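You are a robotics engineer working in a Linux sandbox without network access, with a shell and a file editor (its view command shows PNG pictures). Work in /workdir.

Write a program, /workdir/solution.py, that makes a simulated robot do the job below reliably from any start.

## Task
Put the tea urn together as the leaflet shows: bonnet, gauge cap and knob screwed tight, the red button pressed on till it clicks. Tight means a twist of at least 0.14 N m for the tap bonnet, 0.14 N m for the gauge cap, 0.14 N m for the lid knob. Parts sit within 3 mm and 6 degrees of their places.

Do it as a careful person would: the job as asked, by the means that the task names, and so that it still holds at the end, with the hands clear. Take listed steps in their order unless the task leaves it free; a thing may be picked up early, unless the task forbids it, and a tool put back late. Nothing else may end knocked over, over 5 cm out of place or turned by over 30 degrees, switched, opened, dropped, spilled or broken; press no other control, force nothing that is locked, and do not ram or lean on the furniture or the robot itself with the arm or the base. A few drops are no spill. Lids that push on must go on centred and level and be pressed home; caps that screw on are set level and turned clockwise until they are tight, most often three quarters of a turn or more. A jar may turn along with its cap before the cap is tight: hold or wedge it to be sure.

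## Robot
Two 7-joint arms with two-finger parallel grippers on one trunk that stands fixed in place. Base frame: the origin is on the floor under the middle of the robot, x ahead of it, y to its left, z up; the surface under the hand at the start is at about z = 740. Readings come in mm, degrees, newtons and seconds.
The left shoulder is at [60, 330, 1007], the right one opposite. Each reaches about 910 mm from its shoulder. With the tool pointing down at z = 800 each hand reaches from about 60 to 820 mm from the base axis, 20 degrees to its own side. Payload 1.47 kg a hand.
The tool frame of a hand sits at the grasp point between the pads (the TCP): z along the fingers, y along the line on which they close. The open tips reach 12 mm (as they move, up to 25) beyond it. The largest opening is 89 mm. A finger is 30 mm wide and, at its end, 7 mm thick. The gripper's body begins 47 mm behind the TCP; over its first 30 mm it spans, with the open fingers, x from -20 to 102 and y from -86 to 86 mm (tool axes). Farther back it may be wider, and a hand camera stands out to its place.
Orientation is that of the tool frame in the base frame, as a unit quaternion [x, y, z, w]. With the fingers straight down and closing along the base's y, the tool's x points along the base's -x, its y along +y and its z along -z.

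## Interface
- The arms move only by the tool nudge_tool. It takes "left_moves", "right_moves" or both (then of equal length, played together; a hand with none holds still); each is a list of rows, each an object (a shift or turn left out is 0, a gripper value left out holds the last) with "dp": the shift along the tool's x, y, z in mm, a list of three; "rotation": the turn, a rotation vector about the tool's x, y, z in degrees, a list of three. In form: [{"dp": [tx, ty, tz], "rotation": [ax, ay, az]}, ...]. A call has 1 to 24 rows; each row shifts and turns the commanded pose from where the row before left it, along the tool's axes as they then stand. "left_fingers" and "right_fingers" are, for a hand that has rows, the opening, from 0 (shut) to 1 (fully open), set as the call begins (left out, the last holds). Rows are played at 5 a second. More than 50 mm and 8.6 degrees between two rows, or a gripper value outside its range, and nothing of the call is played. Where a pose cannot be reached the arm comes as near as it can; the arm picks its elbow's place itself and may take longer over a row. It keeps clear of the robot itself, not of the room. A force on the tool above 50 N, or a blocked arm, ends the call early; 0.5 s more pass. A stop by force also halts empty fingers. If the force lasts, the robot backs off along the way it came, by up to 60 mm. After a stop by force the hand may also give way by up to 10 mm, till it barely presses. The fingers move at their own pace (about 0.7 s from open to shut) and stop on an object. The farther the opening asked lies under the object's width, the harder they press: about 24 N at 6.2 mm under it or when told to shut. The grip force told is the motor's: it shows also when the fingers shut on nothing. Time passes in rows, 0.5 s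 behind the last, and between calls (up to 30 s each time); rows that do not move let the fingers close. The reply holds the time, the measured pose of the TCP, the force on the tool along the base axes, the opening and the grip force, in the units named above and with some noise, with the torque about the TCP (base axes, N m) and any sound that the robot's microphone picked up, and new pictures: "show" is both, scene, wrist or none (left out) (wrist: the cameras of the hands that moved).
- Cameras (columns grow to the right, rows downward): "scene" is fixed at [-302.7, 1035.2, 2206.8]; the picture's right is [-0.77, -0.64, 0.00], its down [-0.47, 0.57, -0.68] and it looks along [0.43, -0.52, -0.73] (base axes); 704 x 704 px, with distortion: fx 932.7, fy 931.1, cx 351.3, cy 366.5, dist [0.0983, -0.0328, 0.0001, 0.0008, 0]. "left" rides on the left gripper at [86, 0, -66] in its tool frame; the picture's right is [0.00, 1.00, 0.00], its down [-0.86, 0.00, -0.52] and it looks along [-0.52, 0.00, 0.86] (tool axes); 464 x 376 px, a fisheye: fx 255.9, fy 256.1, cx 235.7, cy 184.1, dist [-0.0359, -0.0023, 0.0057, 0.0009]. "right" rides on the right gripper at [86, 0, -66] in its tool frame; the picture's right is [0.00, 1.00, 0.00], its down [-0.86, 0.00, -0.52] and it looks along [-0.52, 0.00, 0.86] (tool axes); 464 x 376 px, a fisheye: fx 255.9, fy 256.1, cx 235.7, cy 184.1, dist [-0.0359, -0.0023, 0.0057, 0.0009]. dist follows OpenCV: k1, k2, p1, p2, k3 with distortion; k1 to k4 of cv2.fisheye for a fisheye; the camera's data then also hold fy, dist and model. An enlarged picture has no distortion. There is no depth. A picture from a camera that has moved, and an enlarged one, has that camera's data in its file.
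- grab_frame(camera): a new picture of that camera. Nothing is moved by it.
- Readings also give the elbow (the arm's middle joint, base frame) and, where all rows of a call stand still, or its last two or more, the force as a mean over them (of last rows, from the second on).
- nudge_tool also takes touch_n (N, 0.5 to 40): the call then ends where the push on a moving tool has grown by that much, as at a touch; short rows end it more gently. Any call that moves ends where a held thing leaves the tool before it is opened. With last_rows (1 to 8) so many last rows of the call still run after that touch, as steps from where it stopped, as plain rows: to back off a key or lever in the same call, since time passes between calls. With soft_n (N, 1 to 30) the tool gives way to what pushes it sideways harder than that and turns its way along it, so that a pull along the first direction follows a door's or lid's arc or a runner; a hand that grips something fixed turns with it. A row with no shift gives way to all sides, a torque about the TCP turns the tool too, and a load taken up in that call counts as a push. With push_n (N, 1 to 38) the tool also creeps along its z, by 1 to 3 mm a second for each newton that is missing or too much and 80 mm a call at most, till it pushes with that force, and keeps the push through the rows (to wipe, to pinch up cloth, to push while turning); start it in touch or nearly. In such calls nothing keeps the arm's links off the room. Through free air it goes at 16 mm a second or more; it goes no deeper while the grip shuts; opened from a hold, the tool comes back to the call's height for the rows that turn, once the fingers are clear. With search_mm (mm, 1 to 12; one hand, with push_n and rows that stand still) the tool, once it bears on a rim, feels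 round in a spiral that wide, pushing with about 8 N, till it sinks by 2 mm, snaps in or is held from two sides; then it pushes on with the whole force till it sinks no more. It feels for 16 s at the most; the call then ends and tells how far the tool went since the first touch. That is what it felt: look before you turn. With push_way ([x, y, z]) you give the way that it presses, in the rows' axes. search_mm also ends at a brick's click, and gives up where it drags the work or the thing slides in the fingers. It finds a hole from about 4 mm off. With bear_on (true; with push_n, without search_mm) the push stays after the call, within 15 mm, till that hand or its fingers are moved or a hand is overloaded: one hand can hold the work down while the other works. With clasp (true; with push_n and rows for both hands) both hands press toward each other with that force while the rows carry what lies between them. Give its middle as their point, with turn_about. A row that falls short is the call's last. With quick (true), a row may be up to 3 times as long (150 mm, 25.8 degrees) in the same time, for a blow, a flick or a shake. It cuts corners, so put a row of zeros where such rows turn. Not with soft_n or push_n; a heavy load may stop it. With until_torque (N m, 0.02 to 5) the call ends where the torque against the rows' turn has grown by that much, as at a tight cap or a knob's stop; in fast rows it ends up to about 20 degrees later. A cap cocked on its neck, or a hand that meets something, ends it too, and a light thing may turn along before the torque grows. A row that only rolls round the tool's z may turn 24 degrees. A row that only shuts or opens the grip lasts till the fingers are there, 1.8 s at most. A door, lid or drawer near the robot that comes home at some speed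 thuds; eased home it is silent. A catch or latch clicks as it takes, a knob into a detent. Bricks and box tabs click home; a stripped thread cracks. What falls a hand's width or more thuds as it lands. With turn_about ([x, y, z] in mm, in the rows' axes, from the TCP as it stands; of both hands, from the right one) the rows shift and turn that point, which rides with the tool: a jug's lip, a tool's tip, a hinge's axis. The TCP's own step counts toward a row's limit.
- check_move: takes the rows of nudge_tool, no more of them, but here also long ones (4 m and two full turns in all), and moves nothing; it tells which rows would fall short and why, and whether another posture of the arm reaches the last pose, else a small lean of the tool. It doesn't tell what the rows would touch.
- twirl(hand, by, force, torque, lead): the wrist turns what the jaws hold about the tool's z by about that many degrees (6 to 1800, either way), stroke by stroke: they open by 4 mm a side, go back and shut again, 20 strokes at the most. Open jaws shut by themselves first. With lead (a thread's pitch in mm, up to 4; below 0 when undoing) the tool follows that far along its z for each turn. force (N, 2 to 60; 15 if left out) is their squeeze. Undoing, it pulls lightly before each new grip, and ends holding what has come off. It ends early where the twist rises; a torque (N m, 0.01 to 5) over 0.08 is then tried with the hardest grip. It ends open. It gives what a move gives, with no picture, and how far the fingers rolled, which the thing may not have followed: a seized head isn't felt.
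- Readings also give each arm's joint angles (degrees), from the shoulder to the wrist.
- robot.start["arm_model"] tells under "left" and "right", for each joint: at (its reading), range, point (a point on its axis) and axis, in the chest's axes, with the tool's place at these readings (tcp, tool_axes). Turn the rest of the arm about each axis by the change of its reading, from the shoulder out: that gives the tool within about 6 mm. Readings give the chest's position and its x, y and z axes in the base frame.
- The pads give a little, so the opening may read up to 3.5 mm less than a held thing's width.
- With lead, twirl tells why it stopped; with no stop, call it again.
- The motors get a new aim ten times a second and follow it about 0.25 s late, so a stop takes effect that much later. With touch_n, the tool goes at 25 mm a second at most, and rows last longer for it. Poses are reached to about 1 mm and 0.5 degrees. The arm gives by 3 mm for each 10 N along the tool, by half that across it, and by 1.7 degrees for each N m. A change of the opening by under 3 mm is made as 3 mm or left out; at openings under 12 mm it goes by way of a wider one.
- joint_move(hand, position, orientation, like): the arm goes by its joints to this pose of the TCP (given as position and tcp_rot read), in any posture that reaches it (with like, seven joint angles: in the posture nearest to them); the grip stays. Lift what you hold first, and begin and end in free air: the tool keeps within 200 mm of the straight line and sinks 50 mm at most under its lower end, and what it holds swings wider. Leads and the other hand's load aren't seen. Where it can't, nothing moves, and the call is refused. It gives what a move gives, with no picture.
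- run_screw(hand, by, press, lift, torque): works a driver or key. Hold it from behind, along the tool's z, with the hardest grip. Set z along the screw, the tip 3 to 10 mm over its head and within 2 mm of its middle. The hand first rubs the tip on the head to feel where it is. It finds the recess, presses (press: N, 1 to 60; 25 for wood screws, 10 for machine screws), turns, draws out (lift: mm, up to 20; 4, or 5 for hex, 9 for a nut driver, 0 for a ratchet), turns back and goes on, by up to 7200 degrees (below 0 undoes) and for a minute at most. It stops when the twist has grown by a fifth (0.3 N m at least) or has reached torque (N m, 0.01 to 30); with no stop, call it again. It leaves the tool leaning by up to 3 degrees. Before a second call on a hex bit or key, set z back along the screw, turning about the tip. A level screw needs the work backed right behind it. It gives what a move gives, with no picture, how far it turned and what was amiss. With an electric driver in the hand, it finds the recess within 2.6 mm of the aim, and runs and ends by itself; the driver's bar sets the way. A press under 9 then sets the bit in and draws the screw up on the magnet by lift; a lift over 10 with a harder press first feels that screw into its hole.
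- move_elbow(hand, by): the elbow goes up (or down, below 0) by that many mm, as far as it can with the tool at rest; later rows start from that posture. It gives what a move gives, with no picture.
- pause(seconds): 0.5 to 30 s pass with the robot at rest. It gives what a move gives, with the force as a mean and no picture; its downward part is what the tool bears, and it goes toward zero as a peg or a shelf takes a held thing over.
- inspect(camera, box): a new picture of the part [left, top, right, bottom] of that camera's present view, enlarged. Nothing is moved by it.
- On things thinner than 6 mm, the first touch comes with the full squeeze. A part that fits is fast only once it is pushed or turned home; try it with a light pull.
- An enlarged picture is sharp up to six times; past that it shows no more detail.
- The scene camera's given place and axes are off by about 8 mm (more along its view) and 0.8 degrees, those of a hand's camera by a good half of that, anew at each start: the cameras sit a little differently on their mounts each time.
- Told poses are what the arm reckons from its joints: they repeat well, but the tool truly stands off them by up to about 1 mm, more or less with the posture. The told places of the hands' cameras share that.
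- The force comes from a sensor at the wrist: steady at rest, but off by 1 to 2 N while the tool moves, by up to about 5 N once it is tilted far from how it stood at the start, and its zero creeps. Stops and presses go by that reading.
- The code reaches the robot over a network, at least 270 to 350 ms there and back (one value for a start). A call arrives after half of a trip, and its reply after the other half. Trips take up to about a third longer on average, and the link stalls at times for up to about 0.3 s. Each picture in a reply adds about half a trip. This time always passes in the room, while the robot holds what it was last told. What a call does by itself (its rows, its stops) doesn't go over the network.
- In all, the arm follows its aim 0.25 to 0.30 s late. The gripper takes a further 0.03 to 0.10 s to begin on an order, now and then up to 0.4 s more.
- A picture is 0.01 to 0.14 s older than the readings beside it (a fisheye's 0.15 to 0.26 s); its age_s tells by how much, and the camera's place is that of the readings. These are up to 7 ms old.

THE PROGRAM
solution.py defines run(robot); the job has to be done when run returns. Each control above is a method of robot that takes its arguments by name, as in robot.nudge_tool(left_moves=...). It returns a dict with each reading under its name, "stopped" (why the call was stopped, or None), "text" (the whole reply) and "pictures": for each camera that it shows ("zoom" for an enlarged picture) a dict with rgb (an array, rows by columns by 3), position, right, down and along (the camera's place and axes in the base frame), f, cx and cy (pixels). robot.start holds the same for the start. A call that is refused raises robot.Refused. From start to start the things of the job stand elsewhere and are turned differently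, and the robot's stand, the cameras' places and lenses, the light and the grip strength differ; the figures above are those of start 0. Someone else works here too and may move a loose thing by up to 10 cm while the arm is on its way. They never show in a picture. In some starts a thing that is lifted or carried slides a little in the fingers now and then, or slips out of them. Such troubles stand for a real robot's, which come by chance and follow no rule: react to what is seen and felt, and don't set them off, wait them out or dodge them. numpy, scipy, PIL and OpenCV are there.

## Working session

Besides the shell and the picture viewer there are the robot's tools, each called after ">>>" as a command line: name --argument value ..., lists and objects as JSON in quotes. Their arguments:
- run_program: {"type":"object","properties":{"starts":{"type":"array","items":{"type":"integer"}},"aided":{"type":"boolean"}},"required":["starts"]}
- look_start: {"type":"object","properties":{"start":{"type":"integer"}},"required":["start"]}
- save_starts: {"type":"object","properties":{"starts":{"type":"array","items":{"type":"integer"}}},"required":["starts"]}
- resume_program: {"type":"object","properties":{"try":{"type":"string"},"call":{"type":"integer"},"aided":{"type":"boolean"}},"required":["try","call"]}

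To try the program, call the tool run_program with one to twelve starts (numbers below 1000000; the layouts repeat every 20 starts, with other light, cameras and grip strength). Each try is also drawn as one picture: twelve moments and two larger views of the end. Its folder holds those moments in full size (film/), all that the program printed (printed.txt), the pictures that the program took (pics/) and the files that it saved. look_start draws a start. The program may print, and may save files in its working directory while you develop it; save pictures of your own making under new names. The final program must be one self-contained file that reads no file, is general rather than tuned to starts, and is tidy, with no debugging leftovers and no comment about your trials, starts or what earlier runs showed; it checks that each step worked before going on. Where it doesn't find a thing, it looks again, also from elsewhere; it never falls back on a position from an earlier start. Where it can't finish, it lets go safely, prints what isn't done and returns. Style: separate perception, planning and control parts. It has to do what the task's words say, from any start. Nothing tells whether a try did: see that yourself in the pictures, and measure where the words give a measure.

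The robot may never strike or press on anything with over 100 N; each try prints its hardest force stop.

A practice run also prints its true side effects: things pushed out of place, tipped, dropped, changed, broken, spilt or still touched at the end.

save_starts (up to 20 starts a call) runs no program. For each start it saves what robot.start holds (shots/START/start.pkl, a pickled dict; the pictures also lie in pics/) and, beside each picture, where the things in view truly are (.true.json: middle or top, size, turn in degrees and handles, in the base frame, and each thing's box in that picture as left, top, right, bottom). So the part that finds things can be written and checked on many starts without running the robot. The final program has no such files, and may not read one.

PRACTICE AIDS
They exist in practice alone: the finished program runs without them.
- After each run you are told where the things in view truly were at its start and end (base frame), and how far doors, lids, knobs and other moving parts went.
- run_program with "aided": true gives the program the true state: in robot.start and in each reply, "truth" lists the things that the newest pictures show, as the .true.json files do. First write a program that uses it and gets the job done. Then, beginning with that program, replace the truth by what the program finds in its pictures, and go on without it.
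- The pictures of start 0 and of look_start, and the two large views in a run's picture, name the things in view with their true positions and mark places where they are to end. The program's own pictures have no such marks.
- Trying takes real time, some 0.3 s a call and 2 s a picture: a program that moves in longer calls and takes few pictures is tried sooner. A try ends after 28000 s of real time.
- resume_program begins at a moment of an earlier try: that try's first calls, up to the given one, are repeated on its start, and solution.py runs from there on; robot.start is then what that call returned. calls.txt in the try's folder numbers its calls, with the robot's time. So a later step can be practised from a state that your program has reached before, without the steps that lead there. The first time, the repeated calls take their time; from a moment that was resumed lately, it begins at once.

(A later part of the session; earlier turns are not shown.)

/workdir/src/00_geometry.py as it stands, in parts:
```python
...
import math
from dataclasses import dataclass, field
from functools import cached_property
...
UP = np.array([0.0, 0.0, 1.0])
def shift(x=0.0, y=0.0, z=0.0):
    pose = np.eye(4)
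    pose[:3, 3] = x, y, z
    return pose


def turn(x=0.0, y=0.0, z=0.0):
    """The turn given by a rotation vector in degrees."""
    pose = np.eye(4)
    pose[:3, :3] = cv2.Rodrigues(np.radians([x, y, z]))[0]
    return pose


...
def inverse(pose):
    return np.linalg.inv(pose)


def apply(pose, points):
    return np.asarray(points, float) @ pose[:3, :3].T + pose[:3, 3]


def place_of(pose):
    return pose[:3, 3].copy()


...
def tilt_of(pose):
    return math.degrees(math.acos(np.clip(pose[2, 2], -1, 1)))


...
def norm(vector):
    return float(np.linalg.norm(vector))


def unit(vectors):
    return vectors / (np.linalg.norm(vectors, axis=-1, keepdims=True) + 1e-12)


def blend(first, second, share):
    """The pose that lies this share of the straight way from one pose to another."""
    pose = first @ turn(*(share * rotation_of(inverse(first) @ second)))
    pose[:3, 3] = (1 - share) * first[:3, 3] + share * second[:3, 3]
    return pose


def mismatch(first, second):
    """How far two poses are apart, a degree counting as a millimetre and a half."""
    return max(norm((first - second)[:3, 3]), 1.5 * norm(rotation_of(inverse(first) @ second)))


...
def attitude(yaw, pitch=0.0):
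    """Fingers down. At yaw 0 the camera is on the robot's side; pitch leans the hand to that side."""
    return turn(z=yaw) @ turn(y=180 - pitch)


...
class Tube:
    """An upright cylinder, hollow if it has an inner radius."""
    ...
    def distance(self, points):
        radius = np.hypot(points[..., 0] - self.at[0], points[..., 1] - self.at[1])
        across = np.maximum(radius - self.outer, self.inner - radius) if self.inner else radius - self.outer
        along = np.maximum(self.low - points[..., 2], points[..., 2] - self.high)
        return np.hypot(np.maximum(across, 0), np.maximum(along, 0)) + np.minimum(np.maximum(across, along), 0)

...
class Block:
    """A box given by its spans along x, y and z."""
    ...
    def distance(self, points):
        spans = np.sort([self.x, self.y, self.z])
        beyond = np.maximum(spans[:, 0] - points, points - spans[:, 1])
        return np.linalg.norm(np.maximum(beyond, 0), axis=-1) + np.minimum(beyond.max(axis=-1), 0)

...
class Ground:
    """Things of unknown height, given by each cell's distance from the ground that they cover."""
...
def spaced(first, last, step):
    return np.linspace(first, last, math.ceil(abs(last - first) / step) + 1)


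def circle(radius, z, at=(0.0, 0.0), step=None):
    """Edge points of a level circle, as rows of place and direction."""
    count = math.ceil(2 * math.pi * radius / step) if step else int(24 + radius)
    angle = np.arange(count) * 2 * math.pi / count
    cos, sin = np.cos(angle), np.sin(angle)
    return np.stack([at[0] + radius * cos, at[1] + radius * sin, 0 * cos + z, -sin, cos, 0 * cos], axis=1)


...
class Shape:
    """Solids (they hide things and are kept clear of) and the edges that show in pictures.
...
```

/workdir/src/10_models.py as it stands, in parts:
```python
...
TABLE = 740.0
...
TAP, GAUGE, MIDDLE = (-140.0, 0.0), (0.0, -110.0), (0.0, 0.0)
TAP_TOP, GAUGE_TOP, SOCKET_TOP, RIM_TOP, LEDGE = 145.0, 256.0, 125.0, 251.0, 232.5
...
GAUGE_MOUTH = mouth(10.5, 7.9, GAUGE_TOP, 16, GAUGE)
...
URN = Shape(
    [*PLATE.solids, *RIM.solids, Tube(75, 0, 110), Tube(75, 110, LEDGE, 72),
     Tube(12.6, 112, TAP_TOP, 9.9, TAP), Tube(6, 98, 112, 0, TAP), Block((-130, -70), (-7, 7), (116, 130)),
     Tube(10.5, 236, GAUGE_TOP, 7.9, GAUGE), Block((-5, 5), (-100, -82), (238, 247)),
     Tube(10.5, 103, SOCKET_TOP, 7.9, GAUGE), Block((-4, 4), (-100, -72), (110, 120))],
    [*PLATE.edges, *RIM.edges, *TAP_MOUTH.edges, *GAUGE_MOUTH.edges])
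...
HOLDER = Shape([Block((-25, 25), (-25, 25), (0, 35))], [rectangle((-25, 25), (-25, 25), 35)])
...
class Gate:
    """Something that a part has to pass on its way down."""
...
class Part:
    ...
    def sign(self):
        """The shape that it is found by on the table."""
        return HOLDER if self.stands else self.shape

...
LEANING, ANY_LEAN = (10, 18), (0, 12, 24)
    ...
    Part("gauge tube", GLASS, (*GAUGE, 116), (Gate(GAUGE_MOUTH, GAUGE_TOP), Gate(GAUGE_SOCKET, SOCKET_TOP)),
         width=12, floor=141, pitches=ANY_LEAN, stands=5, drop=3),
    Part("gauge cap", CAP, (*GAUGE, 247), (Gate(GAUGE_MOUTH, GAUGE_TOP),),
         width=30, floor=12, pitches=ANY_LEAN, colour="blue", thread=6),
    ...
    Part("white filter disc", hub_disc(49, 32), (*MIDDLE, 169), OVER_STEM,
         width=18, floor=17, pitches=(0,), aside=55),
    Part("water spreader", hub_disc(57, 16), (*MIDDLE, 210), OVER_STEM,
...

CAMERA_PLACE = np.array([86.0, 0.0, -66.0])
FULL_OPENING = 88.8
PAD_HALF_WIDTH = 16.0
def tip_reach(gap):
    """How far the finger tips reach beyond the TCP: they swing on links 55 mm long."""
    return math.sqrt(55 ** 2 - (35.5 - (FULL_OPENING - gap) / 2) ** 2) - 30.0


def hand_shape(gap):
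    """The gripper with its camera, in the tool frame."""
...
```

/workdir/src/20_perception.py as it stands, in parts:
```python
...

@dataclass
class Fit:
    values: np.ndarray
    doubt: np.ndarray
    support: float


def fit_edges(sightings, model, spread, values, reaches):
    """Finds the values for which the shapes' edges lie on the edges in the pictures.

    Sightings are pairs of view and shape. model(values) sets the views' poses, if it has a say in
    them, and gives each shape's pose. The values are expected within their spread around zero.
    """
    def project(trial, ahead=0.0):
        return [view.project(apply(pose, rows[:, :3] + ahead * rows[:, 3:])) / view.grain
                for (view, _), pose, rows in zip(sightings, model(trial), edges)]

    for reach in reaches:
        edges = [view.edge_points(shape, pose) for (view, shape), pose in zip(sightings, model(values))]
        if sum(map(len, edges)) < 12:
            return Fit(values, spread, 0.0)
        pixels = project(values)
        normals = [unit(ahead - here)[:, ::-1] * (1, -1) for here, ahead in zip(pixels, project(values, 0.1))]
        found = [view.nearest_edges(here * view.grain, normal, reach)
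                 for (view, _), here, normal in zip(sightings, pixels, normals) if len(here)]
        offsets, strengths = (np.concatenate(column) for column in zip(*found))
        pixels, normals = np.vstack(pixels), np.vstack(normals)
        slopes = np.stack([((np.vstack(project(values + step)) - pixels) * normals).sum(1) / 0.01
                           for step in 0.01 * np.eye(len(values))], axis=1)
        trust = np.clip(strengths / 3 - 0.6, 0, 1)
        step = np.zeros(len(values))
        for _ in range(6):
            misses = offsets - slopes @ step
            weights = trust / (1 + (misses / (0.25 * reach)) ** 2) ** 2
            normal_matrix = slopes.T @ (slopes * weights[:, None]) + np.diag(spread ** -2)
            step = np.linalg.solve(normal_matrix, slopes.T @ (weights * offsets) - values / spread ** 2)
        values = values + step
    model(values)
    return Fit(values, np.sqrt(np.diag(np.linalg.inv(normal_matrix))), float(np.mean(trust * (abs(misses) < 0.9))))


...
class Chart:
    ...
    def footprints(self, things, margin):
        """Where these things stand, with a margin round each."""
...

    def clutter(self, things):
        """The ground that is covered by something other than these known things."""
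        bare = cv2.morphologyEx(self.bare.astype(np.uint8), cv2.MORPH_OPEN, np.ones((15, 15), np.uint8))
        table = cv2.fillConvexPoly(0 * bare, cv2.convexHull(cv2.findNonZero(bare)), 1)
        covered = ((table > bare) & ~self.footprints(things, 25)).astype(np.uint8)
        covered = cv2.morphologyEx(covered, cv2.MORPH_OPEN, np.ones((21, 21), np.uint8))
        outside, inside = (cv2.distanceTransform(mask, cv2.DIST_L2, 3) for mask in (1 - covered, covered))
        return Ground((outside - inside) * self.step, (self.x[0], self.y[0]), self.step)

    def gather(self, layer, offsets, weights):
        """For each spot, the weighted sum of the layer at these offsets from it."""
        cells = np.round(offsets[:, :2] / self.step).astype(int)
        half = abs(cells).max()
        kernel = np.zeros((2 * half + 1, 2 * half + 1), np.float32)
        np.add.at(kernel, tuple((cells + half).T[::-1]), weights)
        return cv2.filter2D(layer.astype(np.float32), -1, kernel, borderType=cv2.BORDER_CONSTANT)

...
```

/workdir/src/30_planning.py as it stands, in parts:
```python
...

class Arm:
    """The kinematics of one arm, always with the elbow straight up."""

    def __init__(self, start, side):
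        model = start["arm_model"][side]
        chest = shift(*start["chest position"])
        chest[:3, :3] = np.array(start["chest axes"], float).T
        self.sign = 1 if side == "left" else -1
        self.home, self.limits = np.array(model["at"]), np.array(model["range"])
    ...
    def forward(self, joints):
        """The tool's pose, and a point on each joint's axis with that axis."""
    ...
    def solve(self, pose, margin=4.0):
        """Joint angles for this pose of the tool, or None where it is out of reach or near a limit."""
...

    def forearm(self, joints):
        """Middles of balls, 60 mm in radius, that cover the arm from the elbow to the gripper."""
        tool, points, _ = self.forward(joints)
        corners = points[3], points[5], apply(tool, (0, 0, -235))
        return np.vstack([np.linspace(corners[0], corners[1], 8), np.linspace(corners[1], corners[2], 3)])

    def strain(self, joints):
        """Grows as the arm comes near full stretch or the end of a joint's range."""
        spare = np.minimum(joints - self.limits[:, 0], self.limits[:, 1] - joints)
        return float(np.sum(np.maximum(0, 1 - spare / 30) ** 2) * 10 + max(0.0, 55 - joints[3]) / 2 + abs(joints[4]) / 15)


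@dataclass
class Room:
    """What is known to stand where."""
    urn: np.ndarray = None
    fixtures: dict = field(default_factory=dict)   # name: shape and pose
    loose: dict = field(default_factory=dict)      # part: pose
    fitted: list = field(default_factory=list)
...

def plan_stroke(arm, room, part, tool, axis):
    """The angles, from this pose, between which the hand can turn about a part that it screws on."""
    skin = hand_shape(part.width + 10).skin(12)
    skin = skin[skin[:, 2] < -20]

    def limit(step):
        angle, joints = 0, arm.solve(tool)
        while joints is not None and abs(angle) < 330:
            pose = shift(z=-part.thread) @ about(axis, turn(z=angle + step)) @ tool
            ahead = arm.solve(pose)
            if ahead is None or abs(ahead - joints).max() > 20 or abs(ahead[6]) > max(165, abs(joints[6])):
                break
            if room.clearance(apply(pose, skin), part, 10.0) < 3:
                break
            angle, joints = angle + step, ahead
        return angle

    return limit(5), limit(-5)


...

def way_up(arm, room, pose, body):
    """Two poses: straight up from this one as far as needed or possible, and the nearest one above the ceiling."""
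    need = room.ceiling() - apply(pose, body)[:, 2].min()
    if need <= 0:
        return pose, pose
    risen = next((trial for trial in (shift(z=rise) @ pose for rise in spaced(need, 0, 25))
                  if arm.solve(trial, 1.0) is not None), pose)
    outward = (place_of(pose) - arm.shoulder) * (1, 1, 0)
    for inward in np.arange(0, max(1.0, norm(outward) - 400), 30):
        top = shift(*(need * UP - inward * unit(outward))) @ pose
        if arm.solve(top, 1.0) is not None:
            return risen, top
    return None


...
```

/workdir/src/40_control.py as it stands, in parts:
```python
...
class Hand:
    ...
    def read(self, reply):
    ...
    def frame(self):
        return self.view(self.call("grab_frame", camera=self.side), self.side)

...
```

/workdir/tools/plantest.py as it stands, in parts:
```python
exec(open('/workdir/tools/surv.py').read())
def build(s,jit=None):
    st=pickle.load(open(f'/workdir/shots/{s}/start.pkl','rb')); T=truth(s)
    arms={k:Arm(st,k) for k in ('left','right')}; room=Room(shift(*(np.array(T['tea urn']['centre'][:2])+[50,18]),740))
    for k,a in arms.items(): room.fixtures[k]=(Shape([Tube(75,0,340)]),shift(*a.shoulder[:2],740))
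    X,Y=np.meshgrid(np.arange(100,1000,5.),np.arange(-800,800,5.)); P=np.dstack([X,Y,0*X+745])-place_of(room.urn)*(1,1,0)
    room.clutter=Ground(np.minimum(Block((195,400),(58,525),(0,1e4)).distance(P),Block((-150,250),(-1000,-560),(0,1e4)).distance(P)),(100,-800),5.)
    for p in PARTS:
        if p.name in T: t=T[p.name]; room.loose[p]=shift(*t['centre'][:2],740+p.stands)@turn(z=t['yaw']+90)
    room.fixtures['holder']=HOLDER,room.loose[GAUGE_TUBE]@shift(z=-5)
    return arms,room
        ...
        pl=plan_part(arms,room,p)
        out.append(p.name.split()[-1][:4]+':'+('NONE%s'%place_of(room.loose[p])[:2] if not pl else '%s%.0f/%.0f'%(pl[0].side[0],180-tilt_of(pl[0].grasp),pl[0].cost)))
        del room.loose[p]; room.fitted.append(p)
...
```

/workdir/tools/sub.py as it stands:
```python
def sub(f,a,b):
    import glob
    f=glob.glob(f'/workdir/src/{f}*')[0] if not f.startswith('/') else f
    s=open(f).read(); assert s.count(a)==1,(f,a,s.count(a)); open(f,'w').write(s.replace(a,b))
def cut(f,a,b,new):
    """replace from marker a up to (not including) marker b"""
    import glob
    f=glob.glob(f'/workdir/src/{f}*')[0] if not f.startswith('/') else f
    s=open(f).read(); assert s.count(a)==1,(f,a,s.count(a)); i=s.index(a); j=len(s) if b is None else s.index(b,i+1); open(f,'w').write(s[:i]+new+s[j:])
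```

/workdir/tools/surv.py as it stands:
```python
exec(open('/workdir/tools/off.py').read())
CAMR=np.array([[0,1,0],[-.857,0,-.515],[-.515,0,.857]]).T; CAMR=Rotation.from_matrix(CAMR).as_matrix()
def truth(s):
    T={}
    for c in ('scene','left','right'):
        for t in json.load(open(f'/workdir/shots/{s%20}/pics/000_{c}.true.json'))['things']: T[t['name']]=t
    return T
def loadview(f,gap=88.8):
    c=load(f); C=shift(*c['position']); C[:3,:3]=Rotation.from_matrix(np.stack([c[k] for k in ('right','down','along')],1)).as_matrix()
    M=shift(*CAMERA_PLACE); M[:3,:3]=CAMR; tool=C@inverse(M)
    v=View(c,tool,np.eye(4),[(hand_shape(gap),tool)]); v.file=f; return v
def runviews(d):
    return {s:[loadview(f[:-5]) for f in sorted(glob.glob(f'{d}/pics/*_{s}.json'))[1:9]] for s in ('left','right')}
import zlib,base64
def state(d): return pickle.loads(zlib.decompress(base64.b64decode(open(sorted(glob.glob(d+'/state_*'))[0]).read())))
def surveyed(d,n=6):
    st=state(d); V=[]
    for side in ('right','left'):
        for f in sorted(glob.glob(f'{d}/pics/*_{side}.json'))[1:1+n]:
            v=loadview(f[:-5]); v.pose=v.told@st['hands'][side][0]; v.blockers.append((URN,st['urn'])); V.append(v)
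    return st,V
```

```bash
cd /workdir; python3 - <<'E'
import sys; sys.path.insert(0,'/workdir/tools')
from sub import *
cut('30','    def forearm(self, joints):','@dataclass\nclass Room','''    def forearm(self, joints):
        """Middles of balls that cover the arm from the elbow to the gripper. The wrist sits in a fork on its outer side."""
        tool, points, axes = self.forward(joints)
        wrist, fork = points[5], 55 * self.sign * axes[5]
        back = axes[4] * np.sign(axes[4] @ (points[3] - wrist))
        corners = [points[3], wrist + 290 * back, wrist + 210 * back, wrist + 130 * back, wrist + 60 * back + fork,
                   wrist + fork, wrist - 0.15 * fork, *apply(tool, [(0, 0, -285), (0, 0, -215)])]
        return np.vstack([np.linspace(first, last, 3) for first, last in zip(corners, corners[1:])])

    def strain(self, joints):
        """Grows as the arm comes near full stretch or the end of a joint's range, or folds onto its shoulder."""
        spare = np.minimum(joints - self.limits[:, 0], self.limits[:, 1] - joints)
        folded = joints[3] > 162 and abs(joints[4]) > 70
        return float(np.sum(np.maximum(0, 1 - spare / 30) ** 2) * 10 + max(0.0, 55 - joints[3]) / 2
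                     + abs(joints[4]) / 15 + 40 * folded)


''')
cut('30','@dataclass\nclass Room','def plan_stroke','''@dataclass
class Room:
    """What is known to stand where."""
    stand: list                                 # shapes and poses of the robot's own fixed parts
    urn: np.ndarray = None
    holder: np.ndarray = None
    loose: dict = field(default_factory=dict)   # part: pose
    fitted: list = field(default_factory=list)
    clutter: Ground = None                      # things that are no part of the job
    brink: Ground = None                        # the table's edges

    def site(self, part):
        return self.urn @ shift(*part.site)

    def ceiling(self):
        """Above this height the air is free everywhere."""
        return TABLE + 25 + max([270] + [part.site[2] + part.height for part in self.fitted])

    def fixed(self):
        """Shapes and poses of the urn, of the parts in it, and of the tube's holder."""
        things = [(URN, self.urn), (HOLDER, self.holder), *((part.shape, self.site(part)) for part in self.fitted)]
        return [(shape, pose) for shape, pose in things if pose is not None]

    def things(self, but=None):
        return self.fixed() + [(part.shape, pose) for part, pose in self.loose.items() if part is not but]

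    def around(self, point, but=None):
        """The things that may hide this point from a hand's camera."""
        return [(shape, pose) for shape, pose in self.things(but) if norm((place_of(pose) - point)[:2]) < shape.size + 80]

    def crowding(self, points):
        """Grows as these points come near the clutter."""
        low = points[points[:, 2] < TABLE + 290]
        gaps = self.clutter.distance(low) + 0.22 * (low[:, 2] - TABLE)
        return (max(0.0, 45 - gaps.min(initial=45)) / 10) ** 2


def clearance(things, points, enough):
    """How far these points stay from the things; it tells no more than enough."""
    for shape, pose in things:
        near = points[np.linalg.norm(points - pose[:3, 3], axis=1) < shape.size + enough]
        if len(near):
            enough = min(enough, shape.distance(apply(inverse(pose), near)).min())
    return enough


def leeway(arm, room, joints, points, but):
    """How far the forearm and these points of the hand stay from all known things."""
    things = room.things(but)
    return min(clearance(things + room.stand, points, 30.0), clearance(things, arm.forearm(joints), 80.0) - 50)


@dataclass
class Plan:
    """How one hand takes a part and where it lets it go."""
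    side: str
    in_part: np.ndarray
    grasp: np.ndarray
    release: np.ndarray
    risk: float              # the cost of taking the part
    cost: float
    spot: np.ndarray = None  # where the part is set down on the table, if it can't go to its site at once


def grasp_in_part(part, grip, pitch):
    """The tool's pose in the part's frame. A leaning hand holds it nearer the pads' lower corner."""
    pad = np.clip(pitch / 2.5, -12, 12)
    height = part.floor + (PAD_HALF_WIDTH - 2 - abs(pad)) * math.sin(math.radians(abs(pitch)))
    return shift(*grip, height) @ attitude(0, pitch) @ shift(-pad, 0, -tip_reach(part.width))


def opening_for(part):
    return min(FULL_OPENING, part.width + 20)


def look_height(part):
    """How far above its grasp the hand stops to look at a part."""
    return part.height - part.floor + 22 + 0.6 * part.radius


def hover_pose(part, tool):
    """Where the hand holds a part to look at it and its gates, given the tool's pose with the part at its site."""
    away = unit(-tool[:3, 0] * (1, 1, 0))
    return shift(*(part.hover + part.aside * away)) @ tool


def pose_cost(arm, room, tools, skin, part, margin):
    """The cost of the hand's way through these poses, the lowest first, or None if it can't be done."""
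    postures = [arm.solve(tool) for tool in (tools[0], tools[-1])]
    if any(joints is None for joints in postures) or abs(postures[0][6] - postures[1][6]) > 90:
        return None
    points = np.vstack([apply(tool, skin) for tool in tools])
    clear = leeway(arm, room, postures[0], points, part)
    if clear < margin:
        return None
    crowding = room.crowding(points) + room.crowding(arm.forearm(postures[0]) - 50 * UP)
    return max(map(arm.strain, postures)) + 60 / clear + abs(postures[0][6]) / 60 + crowding


def cheapest(arm, room, part, in_part, ways, skin, margin):
    """Cost and first pose of the best of these ways from which the hand can also rise with the part."""
    costs = [(pose_cost(arm, room, tools, skin, part, margin), tools) for tools in ways]
    body = np.vstack([skin, apply(inverse(in_part), part.skin)])
    for cost, tools in sorted((pair for pair in costs if pair[0] is not None), key=lambda pair: pair[0]):
        if way_up(arm, room, tools[-1], body, part):
            return cost, tools[0]
    return None, None


def plan_release(arm, room, part, in_part):
    """The best pose of the tool with the part at its site."""
    skin = hand_shape(part.width + 8).skin(12)
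    if part.oblong:
        yaws = [0]
    elif part.site[:2] == TAP:
        yaws = [arm.sign * yaw for yaw in (10, 25, 40)]
    else:
        yaws = range(0, 360, 20)
    tools = [room.site(part) @ turn(z=yaw) @ in_part for yaw in yaws]
    ways = [[shift(z=part.drop) @ tool, shift(*(part.hover + part.drop * UP) / 2) @ tool, shift(*part.hover) @ tool,
             hover_pose(part, tool)] for tool in tools]
    return cheapest(arm, room, part, in_part, ways, skin[skin[:, 2] < -20], 0.5)


def plan_pick(arm, room, part, in_part, pose, step=15):
    """The best pose of the tool on the part where it stands at this pose."""
    skin = hand_shape(opening_for(part)).skin(12)
    tools = [pose @ turn(z=yaw) @ in_part for yaw in range(0, 360, 180 if part.oblong else step)]
    ways = [[shift(z=rise) @ tool for rise in np.linspace(0, look_height(part) + 5, 3)] for tool in tools]
    return cheapest(arm, room, part, in_part, ways, skin, 4.0)


def grasps(arms, part, pose, pitches):
    """Each hand that is near enough, with each way of holding the part and the cost of choosing these."""
    for (side, arm), pitch, grip in itertools.product(arms.items(), pitches, part.grips):
        beyond = -arm.sign * pose[1, 3]
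        if beyond < 230 and norm(place_of(pose) - arm.shoulder) < 950:
            yield side, grasp_in_part(part, grip, pitch), abs(pitch) / 3 + max(0.0, beyond) / 15


def plan_direct(arms, room, part, pose):
    """Ways to bring a part from this pose to its site, the best first."""
    plans = []
    for side, in_part, cost in grasps(arms, part, pose, part.pitches):
        risk, grasp = plan_pick(arms[side], room, part, in_part, pose)
        more, release = (None, None) if grasp is None else plan_release(arms[side], room, part, in_part)
        if release is not None:
            plans.append(Plan(side, in_part, grasp, release, risk, risk + cost + more))
    return sorted(plans, key=lambda plan: plan.cost)


def free_spots(room, part):
    """Poses on the open table at which a part could be set down, the handiest first."""
    places = np.array(list(itertools.product(range(300, 700, 60), range(-480, 481, 60), [TABLE])))
    places = places[np.minimum(room.clutter.distance(places) - 40, room.brink.distance(places)) > part.radius + 20]
    things = room.things(part) + [(URN, room.urn @ shift(z=-200))]
    spare = np.array([clearance(things, place + np.outer((3, 40), UP), part.radius + 90) - part.radius for place in places])
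    order = np.argsort(0.15 * abs(places[:, 1]) + 0.15 * abs(places[:, 0] - 450) - spare)
    return [shift(*place) @ turn(z=yaw) for place in places[order][spare[order] > 25][:12]
            for yaw in ((45, 90, 135) if part.oblong else (0,))]


def plan_relay(arms, room, part):
    """Ways to set a part down where a hand can take it well, the best first."""
    pose, picks, plans = room.loose[part], [], []
    for side, in_part, cost in grasps(arms, part, pose, (0, 12, 24, 36, -12, -24, -36)):
        risk, grasp = plan_pick(arms[side], room, part, in_part, pose, 10)
        if grasp is not None:
            picks.append(Plan(side, in_part, grasp, None, risk, risk + cost))
    for spot in free_spots(room, part) if picks else ():
        if not any(plan.risk < SAFE for plan in plan_direct(arms, room, part, spot)):
            continue
        for pick in picks:
            more, release = plan_pick(arms[pick.side], room, part, pick.in_part, spot)
            if release is not None and more < SAFE:
                plans.append(replace(pick, release=release, spot=spot, cost=pick.cost + more))
        if plans:
            break
    return sorted(plans, key=lambda plan: plan.cost)


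def plan_part(arms, room, part):
    """Ways to go on with a part, the best first. One that is awkward to take is first set down elsewhere."""
    plans = plan_direct(arms, room, part, room.loose[part])
    if not part.stands and not any(plan.risk < SAFE for plan in plans):
        relays = plan_relay(arms, room, part)
        plans = sorted(plans + relays, key=lambda plan: plan.risk + (8 if plan.spot is not None else 0))
    return plans


''')
sub('30','''class Arm:''','''SAFE = 22.0   # a grasp that costs more than this is near the end of the arm's reach or near other things


class Arm:''')
sub('30','room.clearance(apply(pose, skin), part, 10.0) < 3','leeway(arm, room, ahead, apply(pose, skin), part) < 3')
cut('30','def way_up(',None,'''def way_up(arm, room, pose, body, but=None):
    """Poses from this one to above the ceiling: straight up, and sideways where the arm's reach ends."""
    way = [pose]
    need = room.ceiling() - apply(pose, body)[:, 2].min()
    if need <= 0:
        return way
    if arm.solve(shift(z=need) @ pose, 1.0) is not None:
        return [pose, shift(z=need) @ pose]
    rises = np.diff(spaced(0, need, 30))
    for rise in rises:
        choices = []
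        for aside in 0, 15, 30, 50:
            for row in circle(aside, rise, step=aside / 2)[:, :3] if aside else [rise * UP]:
                trial = shift(*row) @ way[-1]
                joints = arm.solve(trial, 1.0)
                if joints is not None:
                    points = np.vstack([apply(blend(way[-1], trial, share), body) for share in (0.5, 1)])
                    choices.append((leeway(arm, room, joints, points, but) - room.crowding(points), trial))
            if choices and max(clear for clear, _ in choices) > 8:
                break
        else:
            return None
        way.append(max(choices, key=lambda choice: choice[0] + arm.solve(choice[1], 1.0)[3] / 2)[1])
    return way


def way_across(arm, room, first, last, body, depth=0):
    """Joint moves between two poses above the ceiling, with stops where one move would stray."""
    start, end = arm.solve(first, 1.0), arm.solve(last, 1.0)
    if start is not None and end is not None and depth < 2:
        poses = [arm.forward(joints)[0] for joints in np.linspace(start, end, 9)]
        sag = room.ceiling() - min(apply(pose, body)[:, 2].min() for pose in poses)
        if sag > 10 or norm((poses[4] - blend(first, last, 0.5))[:3, 3]) > 120:
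            halfway = way_up(arm, room, poses[4], body)
            if halfway:
                return (way_across(arm, room, first, halfway[-1], body, depth + 1)
                        + way_across(arm, room, halfway[-1], last, body, depth + 1))
    return [(last, end)]


def plan_route(arm, room, here, goal, body):
    """The way to a goal: poses up to the free air, joint moves across it, and poses down again."""
    up, down = way_up(arm, room, here, body), way_up(arm, room, goal, body)
    if up is None or down is None or arm.solve(goal, 1.0) is None:
        return None
    across = way_across(arm, room, up[-1], down[-1], body) if mismatch(up[-1], down[-1]) > 0.1 else []
    return up[1:], across, down[-2::-1]


def within_reach(arm, pose):
    """This pose, drawn towards the shoulder as far as the arm needs it to be."""
    inward = unit((arm.shoulder - place_of(pose)) * (1, 1, 0))
    trials = (shift(*(way * inward)) @ pose for way in range(0, 200, 15))
    return next((trial for trial in trials if arm.solve(trial) is not None), None)
''')
sub('00','from dataclasses import dataclass, field','from dataclasses import dataclass, field, replace')
cut('20','    def clutter(self, things):','    def gather(','''    def ground(self, covered):
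        covered = covered.astype(np.uint8)
        outside, inside = (cv2.distanceTransform(mask, cv2.DIST_L2, 3) for mask in (1 - covered, covered))
        return Ground(np.minimum(outside - inside, 1000) * self.step, (self.x[0], self.y[0]), self.step)

    def unknown(self, things):
        """The ground that something other than these things covers, and the ground that is not on the table."""
        bare = cv2.morphologyEx(self.bare.astype(np.uint8), cv2.MORPH_OPEN, np.ones((15, 15), np.uint8))
        table = cv2.fillConvexPoly(0 * bare, cv2.convexHull(cv2.findNonZero(bare)), 1)
        covered = ((table > bare) & ~self.footprints(things, 25)).astype(np.uint8)
        return self.ground(cv2.morphologyEx(covered, cv2.MORPH_OPEN, np.ones((21, 21), np.uint8))), self.ground(1 - table)

''')
sub('10','''CAMERA_PLACE =''','''# The robot's own stand, from the table's level under its middle, and an arm's base under its shoulder.
PLATFORM = Shape([Block((-300, 155), (-700, 700), (-100, 0))])
ARM_BASE = Shape([Tube(85, 0, 340)])

CAMERA_PLACE =''')
sub('10','''         width=18, floor=17, pitches=(0,), aside=55),''','''         width=18, floor=17, pitches=(0, 12), aside=55),''')
sub('10','''width=12, floor=141, pitches=ANY_LEAN,''','''width=12, floor=141, pitches=(*ANY_LEAN, 36),''')
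sub('10','''CAP, (*GAUGE, 247), (Gate(GAUGE_MOUTH, GAUGE_TOP),),''','''CAP, (*GAUGE, 248), (Gate(GAUGE_MOUTH, GAUGE_TOP + 0.4),),''')
s=open('/workdir/tools/plantest.py').read()
s=s.replace("room=Room(shift(","room=Room([(PLATFORM,shift(z=740))]+[(ARM_BASE,shift(*a.shoulder[:2],740)) for a in arms.values()],shift(")
s=s.replace("    for k,a in arms.items(): room.fixtures[k]=(Shape([Tube(75,0,340)]),shift(*a.shoulder[:2],740))\n","")
s=s.replace("room.fixtures['holder']=HOLDER,room.loose[GAUGE_TUBE]@shift(z=-5)","room.holder=room.loose[GAUGE_TUBE]@shift(z=-5); room.brink=Ground(-Block((-265,420),(-1200,560),(-1e4,1e4)).distance(P),(100,-800),5.)")
s=s.replace("'%s%.0f/%.0f'%(pl[0].side[0],180-tilt_of(pl[0].grasp),pl[0].cost)))","'%s%.0f/%.0f%s%s'%(pl[0].side[0],180-tilt_of(pl[0].grasp),pl[0].risk,'' if pl[0].spot is None else 'RELAY%.0f,%.0f'%tuple(pl[0].spot[:2,3]),'w%d'%np.subtract(*plan_stroke(arms[pl[0].side],room,p,shift(z=p.thread)@pl[0].release,place_of(room.site(p)))) if p.thread and pl[0].spot is None else '')))")
open('/workdir/tools/plantest.py','w').write(s)
E
cat > /tmp/pt.sh <<'E'
cd /workdir; python3 tools/plantest.py 0 1 2 3 4 5 6 7 8 9 > /tmp/o1 2>&1 & python3 tools/plantest.py 10 11 12 13 14 15 16 17 18 19 > /tmp/o2 2>&1; wait; cat /tmp/o1 /tmp/o2
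E
export OMP_NUM_THREADS=1 OPENBLAS_NUM_THREADS=1; bash /tmp/pt.sh
```

```text
0 [560.  50.] pan:l32/12 grid:l28/5 plun:l10/2 spri:r10/3 bonn:r10/2w90 butt:l10/25 tube:r12/3 cap:r0/3w325 stem:l0/2 bask:l0/2 disc:l0/4 spre:l0/2 ring:r0/2 lid:r0/2 knob:r0/2w325 13s
1 [610. -50.] pan:l32/6 grid:l28/4 plun:l10/2 spri:r10/2 bonn:r10/2w80 butt:r10/3 tube:r24/9 cap:r0/3w325 stem:l24/5 bask:l0/2 disc:l0/2 spre:l0/2 ring:r0/2 lid:r0/2 knob:r0/2w325 9s
2 [560.  50.] pan:l32/9 grid:l28/3 plun:l10/2 spri:r10/4 bonn:r10/3w90 butt:r10/2 tube:r12/2 cap:r12/7w330 stem:l0/3 bask:l0/2 disc:l0/2 spre:l0/2 ring:r0/2 lid:r0/2 knob:r12/3w105 9s
3 [ 560. -100.] pan:l32/3 grid:l28/8 plun:l10/5 spri:r10/4 bonn:r10/2w80 butt:r10/5 tube:r0/2 cap:r0/2w325 stem:r0/2 bask:l0/2 disc:l0/2 spre:l0/2 ring:r0/2 lid:r0/2 knob:r12/10w330 10s
4 [460.   0.] pan:l32/20 grid:l28/3 plun:l10/3 spri:r10/5 bonn:r18/6w105 butt:r10/3 tube:r0/2 cap:r0/2w325 stem:l0/5 bask:l0/2 disc:l0/2 spre:l0/3 ring:r0/3 lid:r0/2 knob:r0/2w325 8s
5 [460.  50.] pan:l32/8 grid:l28/4 plun:l10/6 spri:r10/3 bonn:r10/4w100 butt:l10/17 tube:r0/2 cap:r0/2w325 stem:l0/2 bask:l0/2 disc:l12/4 spre:l0/3 ring:r0/4 lid:r0/3 knob:r0/3w325 9s
6 [510. -50.] pan:l32/7 grid:l28/2 plun:l10/2 spri:r18/6 bonn:r10/3w90 butt:r10/3 tube:r0/2 cap:r0/6w325 stem:l0/2 bask:l0/2 disc:l0/4 spre:l0/2 ring:r0/3 lid:r0/2 knob:r0/2w325 10s
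7 [460. -50.] pan:l32/4 grid:l28/5 plun:l10/3 spri:r18/5 bonn:l10/4w100 butt:r10/4 tube:r0/2 cap:r12/3w330 stem:l0/2 bask:r0/2 disc:l0/2 spre:l0/2 ring:r0/3 lid:r0/5 knob:r0/2w325 9s
8 [460. 100.] pan:l32/50 grid:l28/4 plun:l10/5 spri:l10/3 bonn:r10/3w105 butt:r10/5 tube:r0/2 cap:r0/2w325 stem:l0/4 bask:l0/2 disc:l0/5 spre:l0/2 ring:r0/5 lid:r0/2 knob:r0/2w325 13s
9 [460.   0.] pan:l24/8RELAY540,480 grid:l28/8 plun:l10/3 spri:r10/2 bonn:l10/3w100 butt:r10/3 tube:r0/2 cap:r0/6w325 stem:l0/2 bask:l0/3 disc:l0/2 spre:l0/2 ring:r0/3 lid:r0/3 knob:r0/2w325 10s
10 [460. 100.] pan:l32/8 grid:l28/3 plun:l10/2 spri:l10/3 bonn:l10/10w85 butt:r10/3 tube:r0/2 cap:r0/2w325 stem:l0/6 bask:l0/3 disc:l12/6 spre:l0/2 ring:r0/3 lid:r0/2 knob:r0/2w325 8s
11 [510. -50.] pan:NONE[650. 348.] grid:l28/7 plun:r10/3 spri:r10/5 bonn:r10/3w90 butt:r10/2 tube:r0/2 cap:r0/2w325 stem:l0/2 bask:l0/2 disc:l0/6 spre:l0/2 ring:r0/2 lid:r0/2 knob:r0/2w325 9s
12 [460. -50.] pan:l32/4 grid:l28/9 plun:l10/4 spri:r10/7 bonn:r18/4w100 butt:r10/3 tube:r0/2 cap:r0/2w325 stem:l0/4 bask:l0/2 disc:l0/3 spre:l0/2 ring:r0/2 lid:r0/2 knob:r0/2w325 8s
13 [560. -50.] pan:l32/8 grid:l0/3RELAY360,120 plun:l10/5 spri:r10/3 bonn:l18/50w100 butt:r10/2 tube:r0/6 cap:r12/3w330 stem:l12/2 bask:l0/2 disc:l0/2 spre:l0/2 ring:r0/2 lid:r0/2 knob:r0/2w325 15s
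14 [560.   0.] pan:l32/5 grid:l28/2 plun:l10/3 spri:l18/20 bonn:l10/7w90 butt:r10/3 tube:r0/2 cap:r12/5w330 stem:l12/2 bask:l0/2 disc:l0/2 spre:l0/2 ring:r0/2 lid:r0/2 knob:l24/38w105 15s
15 [560.  50.] pan:l32/5 grid:l28/6 plun:l18/6 spri:r18/15 bonn:r10/2w90 butt:r10/3 tube:r12/2 cap:r12/6w330 stem:l0/2 bask:l0/2 disc:l0/2 spre:l12/29 ring:r0/2 lid:r0/2 knob:r0/2w325 16s
16 [460.   0.] pan:l32/12 grid:l28/4 plun:l10/3 spri:r10/3 bonn:r18/4w105 butt:r10/7 tube:r0/2 cap:r0/2w325 stem:l0/2 bask:l0/2 disc:l0/4 spre:l0/5 ring:r0/3 lid:r0/2 knob:r0/2w325 10s
17 [460.   0.] pan:l32/11 grid:l28/3 plun:r10/4 spri:l10/13 bonn:l10/4w100 butt:r10/4 tube:r0/2 cap:r0/2w325 stem:l0/3 bask:l0/2 disc:l0/4 spre:l0/2 ring:r0/3 lid:r0/2 knob:r0/2w325 10s
18 [460. 100.] pan:l32/14 grid:l0/8RELAY600,-60 plun:l10/5 spri:r10/3 bonn:r10/2w105 butt:r10/3 tube:r0/2 cap:l12/3w330 stem:l0/2 bask:l0/2 disc:l12/4 spre:l0/3 ring:r0/3 lid:r0/2 knob:r0/3w325 10s
19 [460.   0.] pan:l32/11 grid:l28/2 plun:r10/5 spri:? bonn:l10/8w100 butt:r10/2 tube:r0/2 cap:r0/2w325 stem:l0/2 bask:l0/2 disc:l0/7 spre:l0/4 ring:r0/4 lid:r0/2 knob:r12/4w330 9s
```

```bash
cd /workdir && ls -la . src tools exp && wc -l src/*.py
```

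```text
.:
total 128
drwxr-xr-x 13 agent agent  4096 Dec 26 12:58 .
drwxr-xr-x 22 root  root   4096 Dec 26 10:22 ..
drwxr-xr-x  2 agent agent  4096 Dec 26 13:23 __pycache__
drwxr-xr-x  2 agent agent  4096 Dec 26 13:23 exp
drwxr-xr-x  2 agent agent  4096 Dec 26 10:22 pics
drwxr-xr-x 33 agent agent  4096 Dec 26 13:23 runs
drwxr-xr-x 22 agent agent  4096 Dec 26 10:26 shots
-rw-r--r--  1 agent agent 71987 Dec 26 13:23 solution.py
drwxr-xr-x  2 agent agent  4096 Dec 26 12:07 src
drwxr-xr-x  2 agent agent  4096 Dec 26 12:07 src_old1
drwxr-xr-x  2 agent agent  4096 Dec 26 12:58 src_old2
drwxr-xr-x  3 agent agent  4096 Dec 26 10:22 start0
drwxr-xr-x  2 agent agent  4096 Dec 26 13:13 tools
drwxr-xr-x  2 agent agent  4096 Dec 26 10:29 view

exp:
total 88
drwxr-xr-x  2 agent agent 4096 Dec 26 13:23 .
drwxr-xr-x 13 agent agent 4096 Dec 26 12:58 ..
-rw-r--r--  1 agent agent 1173 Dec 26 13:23 c1.py
-rw-r--r--  1 agent agent 5688 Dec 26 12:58 dev.py
-rw-r--r--  1 agent agent  551 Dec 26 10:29 e1.py
-rw-r--r--  1 agent agent 1566 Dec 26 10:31 e2.py
-rw-r--r--  1 agent agent 1488 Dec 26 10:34 e3.py
-rw-r--r--  1 agent agent 1405 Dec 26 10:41 e4.py
-rw-r--r--  1 agent agent 2218 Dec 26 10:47 e5.py
-rw-r--r--  1 agent agent 4001 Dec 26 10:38 eng0.py
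-rw-r--r--  1 agent agent 1967 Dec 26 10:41 kin0.py
-rw-r--r--  1 agent agent 3304 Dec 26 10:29 lib0.py
-rw-r--r--  1 agent agent 1957 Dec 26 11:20 m1.py
-rw-r--r--  1 agent agent 3898 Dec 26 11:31 m2.py
-rw-r--r--  1 agent agent  324 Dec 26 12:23 m3.py
-rw-r--r--  1 agent agent 5701 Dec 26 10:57 percep_a.py
-rw-r--r--  1 agent agent  234 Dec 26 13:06 s1.py
-rw-r--r--  1 agent agent  726 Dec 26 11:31 sc12.py
-rw-r--r--  1 agent agent 1417 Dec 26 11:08 t1.py
-rw-r--r--  1 agent agent 1071 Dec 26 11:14 t2.py

src:
total 92
drwxr-xr-x  2 agent agent  4096 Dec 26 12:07 .
drwxr-xr-x 13 agent agent  4096 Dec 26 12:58 ..
-rw-r--r--  1 agent agent  8802 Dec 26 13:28 00_geometry.py
-rw-r--r--  1 agent agent  9985 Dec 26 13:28 10_models.py
-rw-r--r--  1 agent agent 18863 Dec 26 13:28 20_perception.py
-rw-r--r--  1 agent agent 17623 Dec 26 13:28 30_planning.py
-rw-r--r--  1 agent agent  6006 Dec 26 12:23 40_control.py
-rw-r--r--  1 agent agent  5086 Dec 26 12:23 45_grip.py
-rw-r--r--  1 agent agent  4040 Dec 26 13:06 50_job.py

tools:
total 88
drwxr-xr-x  2 agent agent 4096 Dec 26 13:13 .
drwxr-xr-x 13 agent agent 4096 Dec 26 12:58 ..
-rw-r--r--  1 agent agent  345 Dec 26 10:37 common.py
-rw-r--r--  1 agent agent 1527 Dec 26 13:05 cover.py
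-rwxr-xr-x  1 agent agent  215 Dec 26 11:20 dev.sh
-rw-r--r--  1 agent agent 6578 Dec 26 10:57 dims.py
-rw-r--r--  1 agent agent 1827 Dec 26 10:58 dims2.py
-rw-r--r--  1 agent agent  636 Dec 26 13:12 fcheck.py
-rw-r--r--  1 agent agent 1126 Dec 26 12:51 ftest.py
-rw-r--r--  1 agent agent  759 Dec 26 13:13 ftest2.py
-rwxr-xr-x  1 agent agent  321 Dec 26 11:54 lg.sh
-rw-r--r--  1 agent agent  757 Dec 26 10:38 m1.py
-rw-r--r--  1 agent agent 3399 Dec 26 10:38 m2.py
-rwxr-xr-x  1 agent agent   48 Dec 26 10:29 mk.sh
-rw-r--r--  1 agent agent 2414 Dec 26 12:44 mock.py
-rwxr-xr-x  1 agent agent  785 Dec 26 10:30 mont.py
-rw-r--r--  1 agent agent 3304 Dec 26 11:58 off.py
-rw-r--r--  1 agent agent 1697 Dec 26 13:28 plantest.py
-rw-r--r--  1 agent agent  525 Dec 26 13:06 sub.py
-rw-r--r--  1 agent agent 1175 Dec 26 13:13 surv.py
-rw-r--r--  1 agent agent  950 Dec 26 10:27 survey.py
  248 src/00_geometry.py
  199 src/10_models.py
  348 src/20_perception.py
  358 src/30_planning.py
  125 src/40_control.py
  102 src/45_grip.py
   79 src/50_job.py
 1459 total
```

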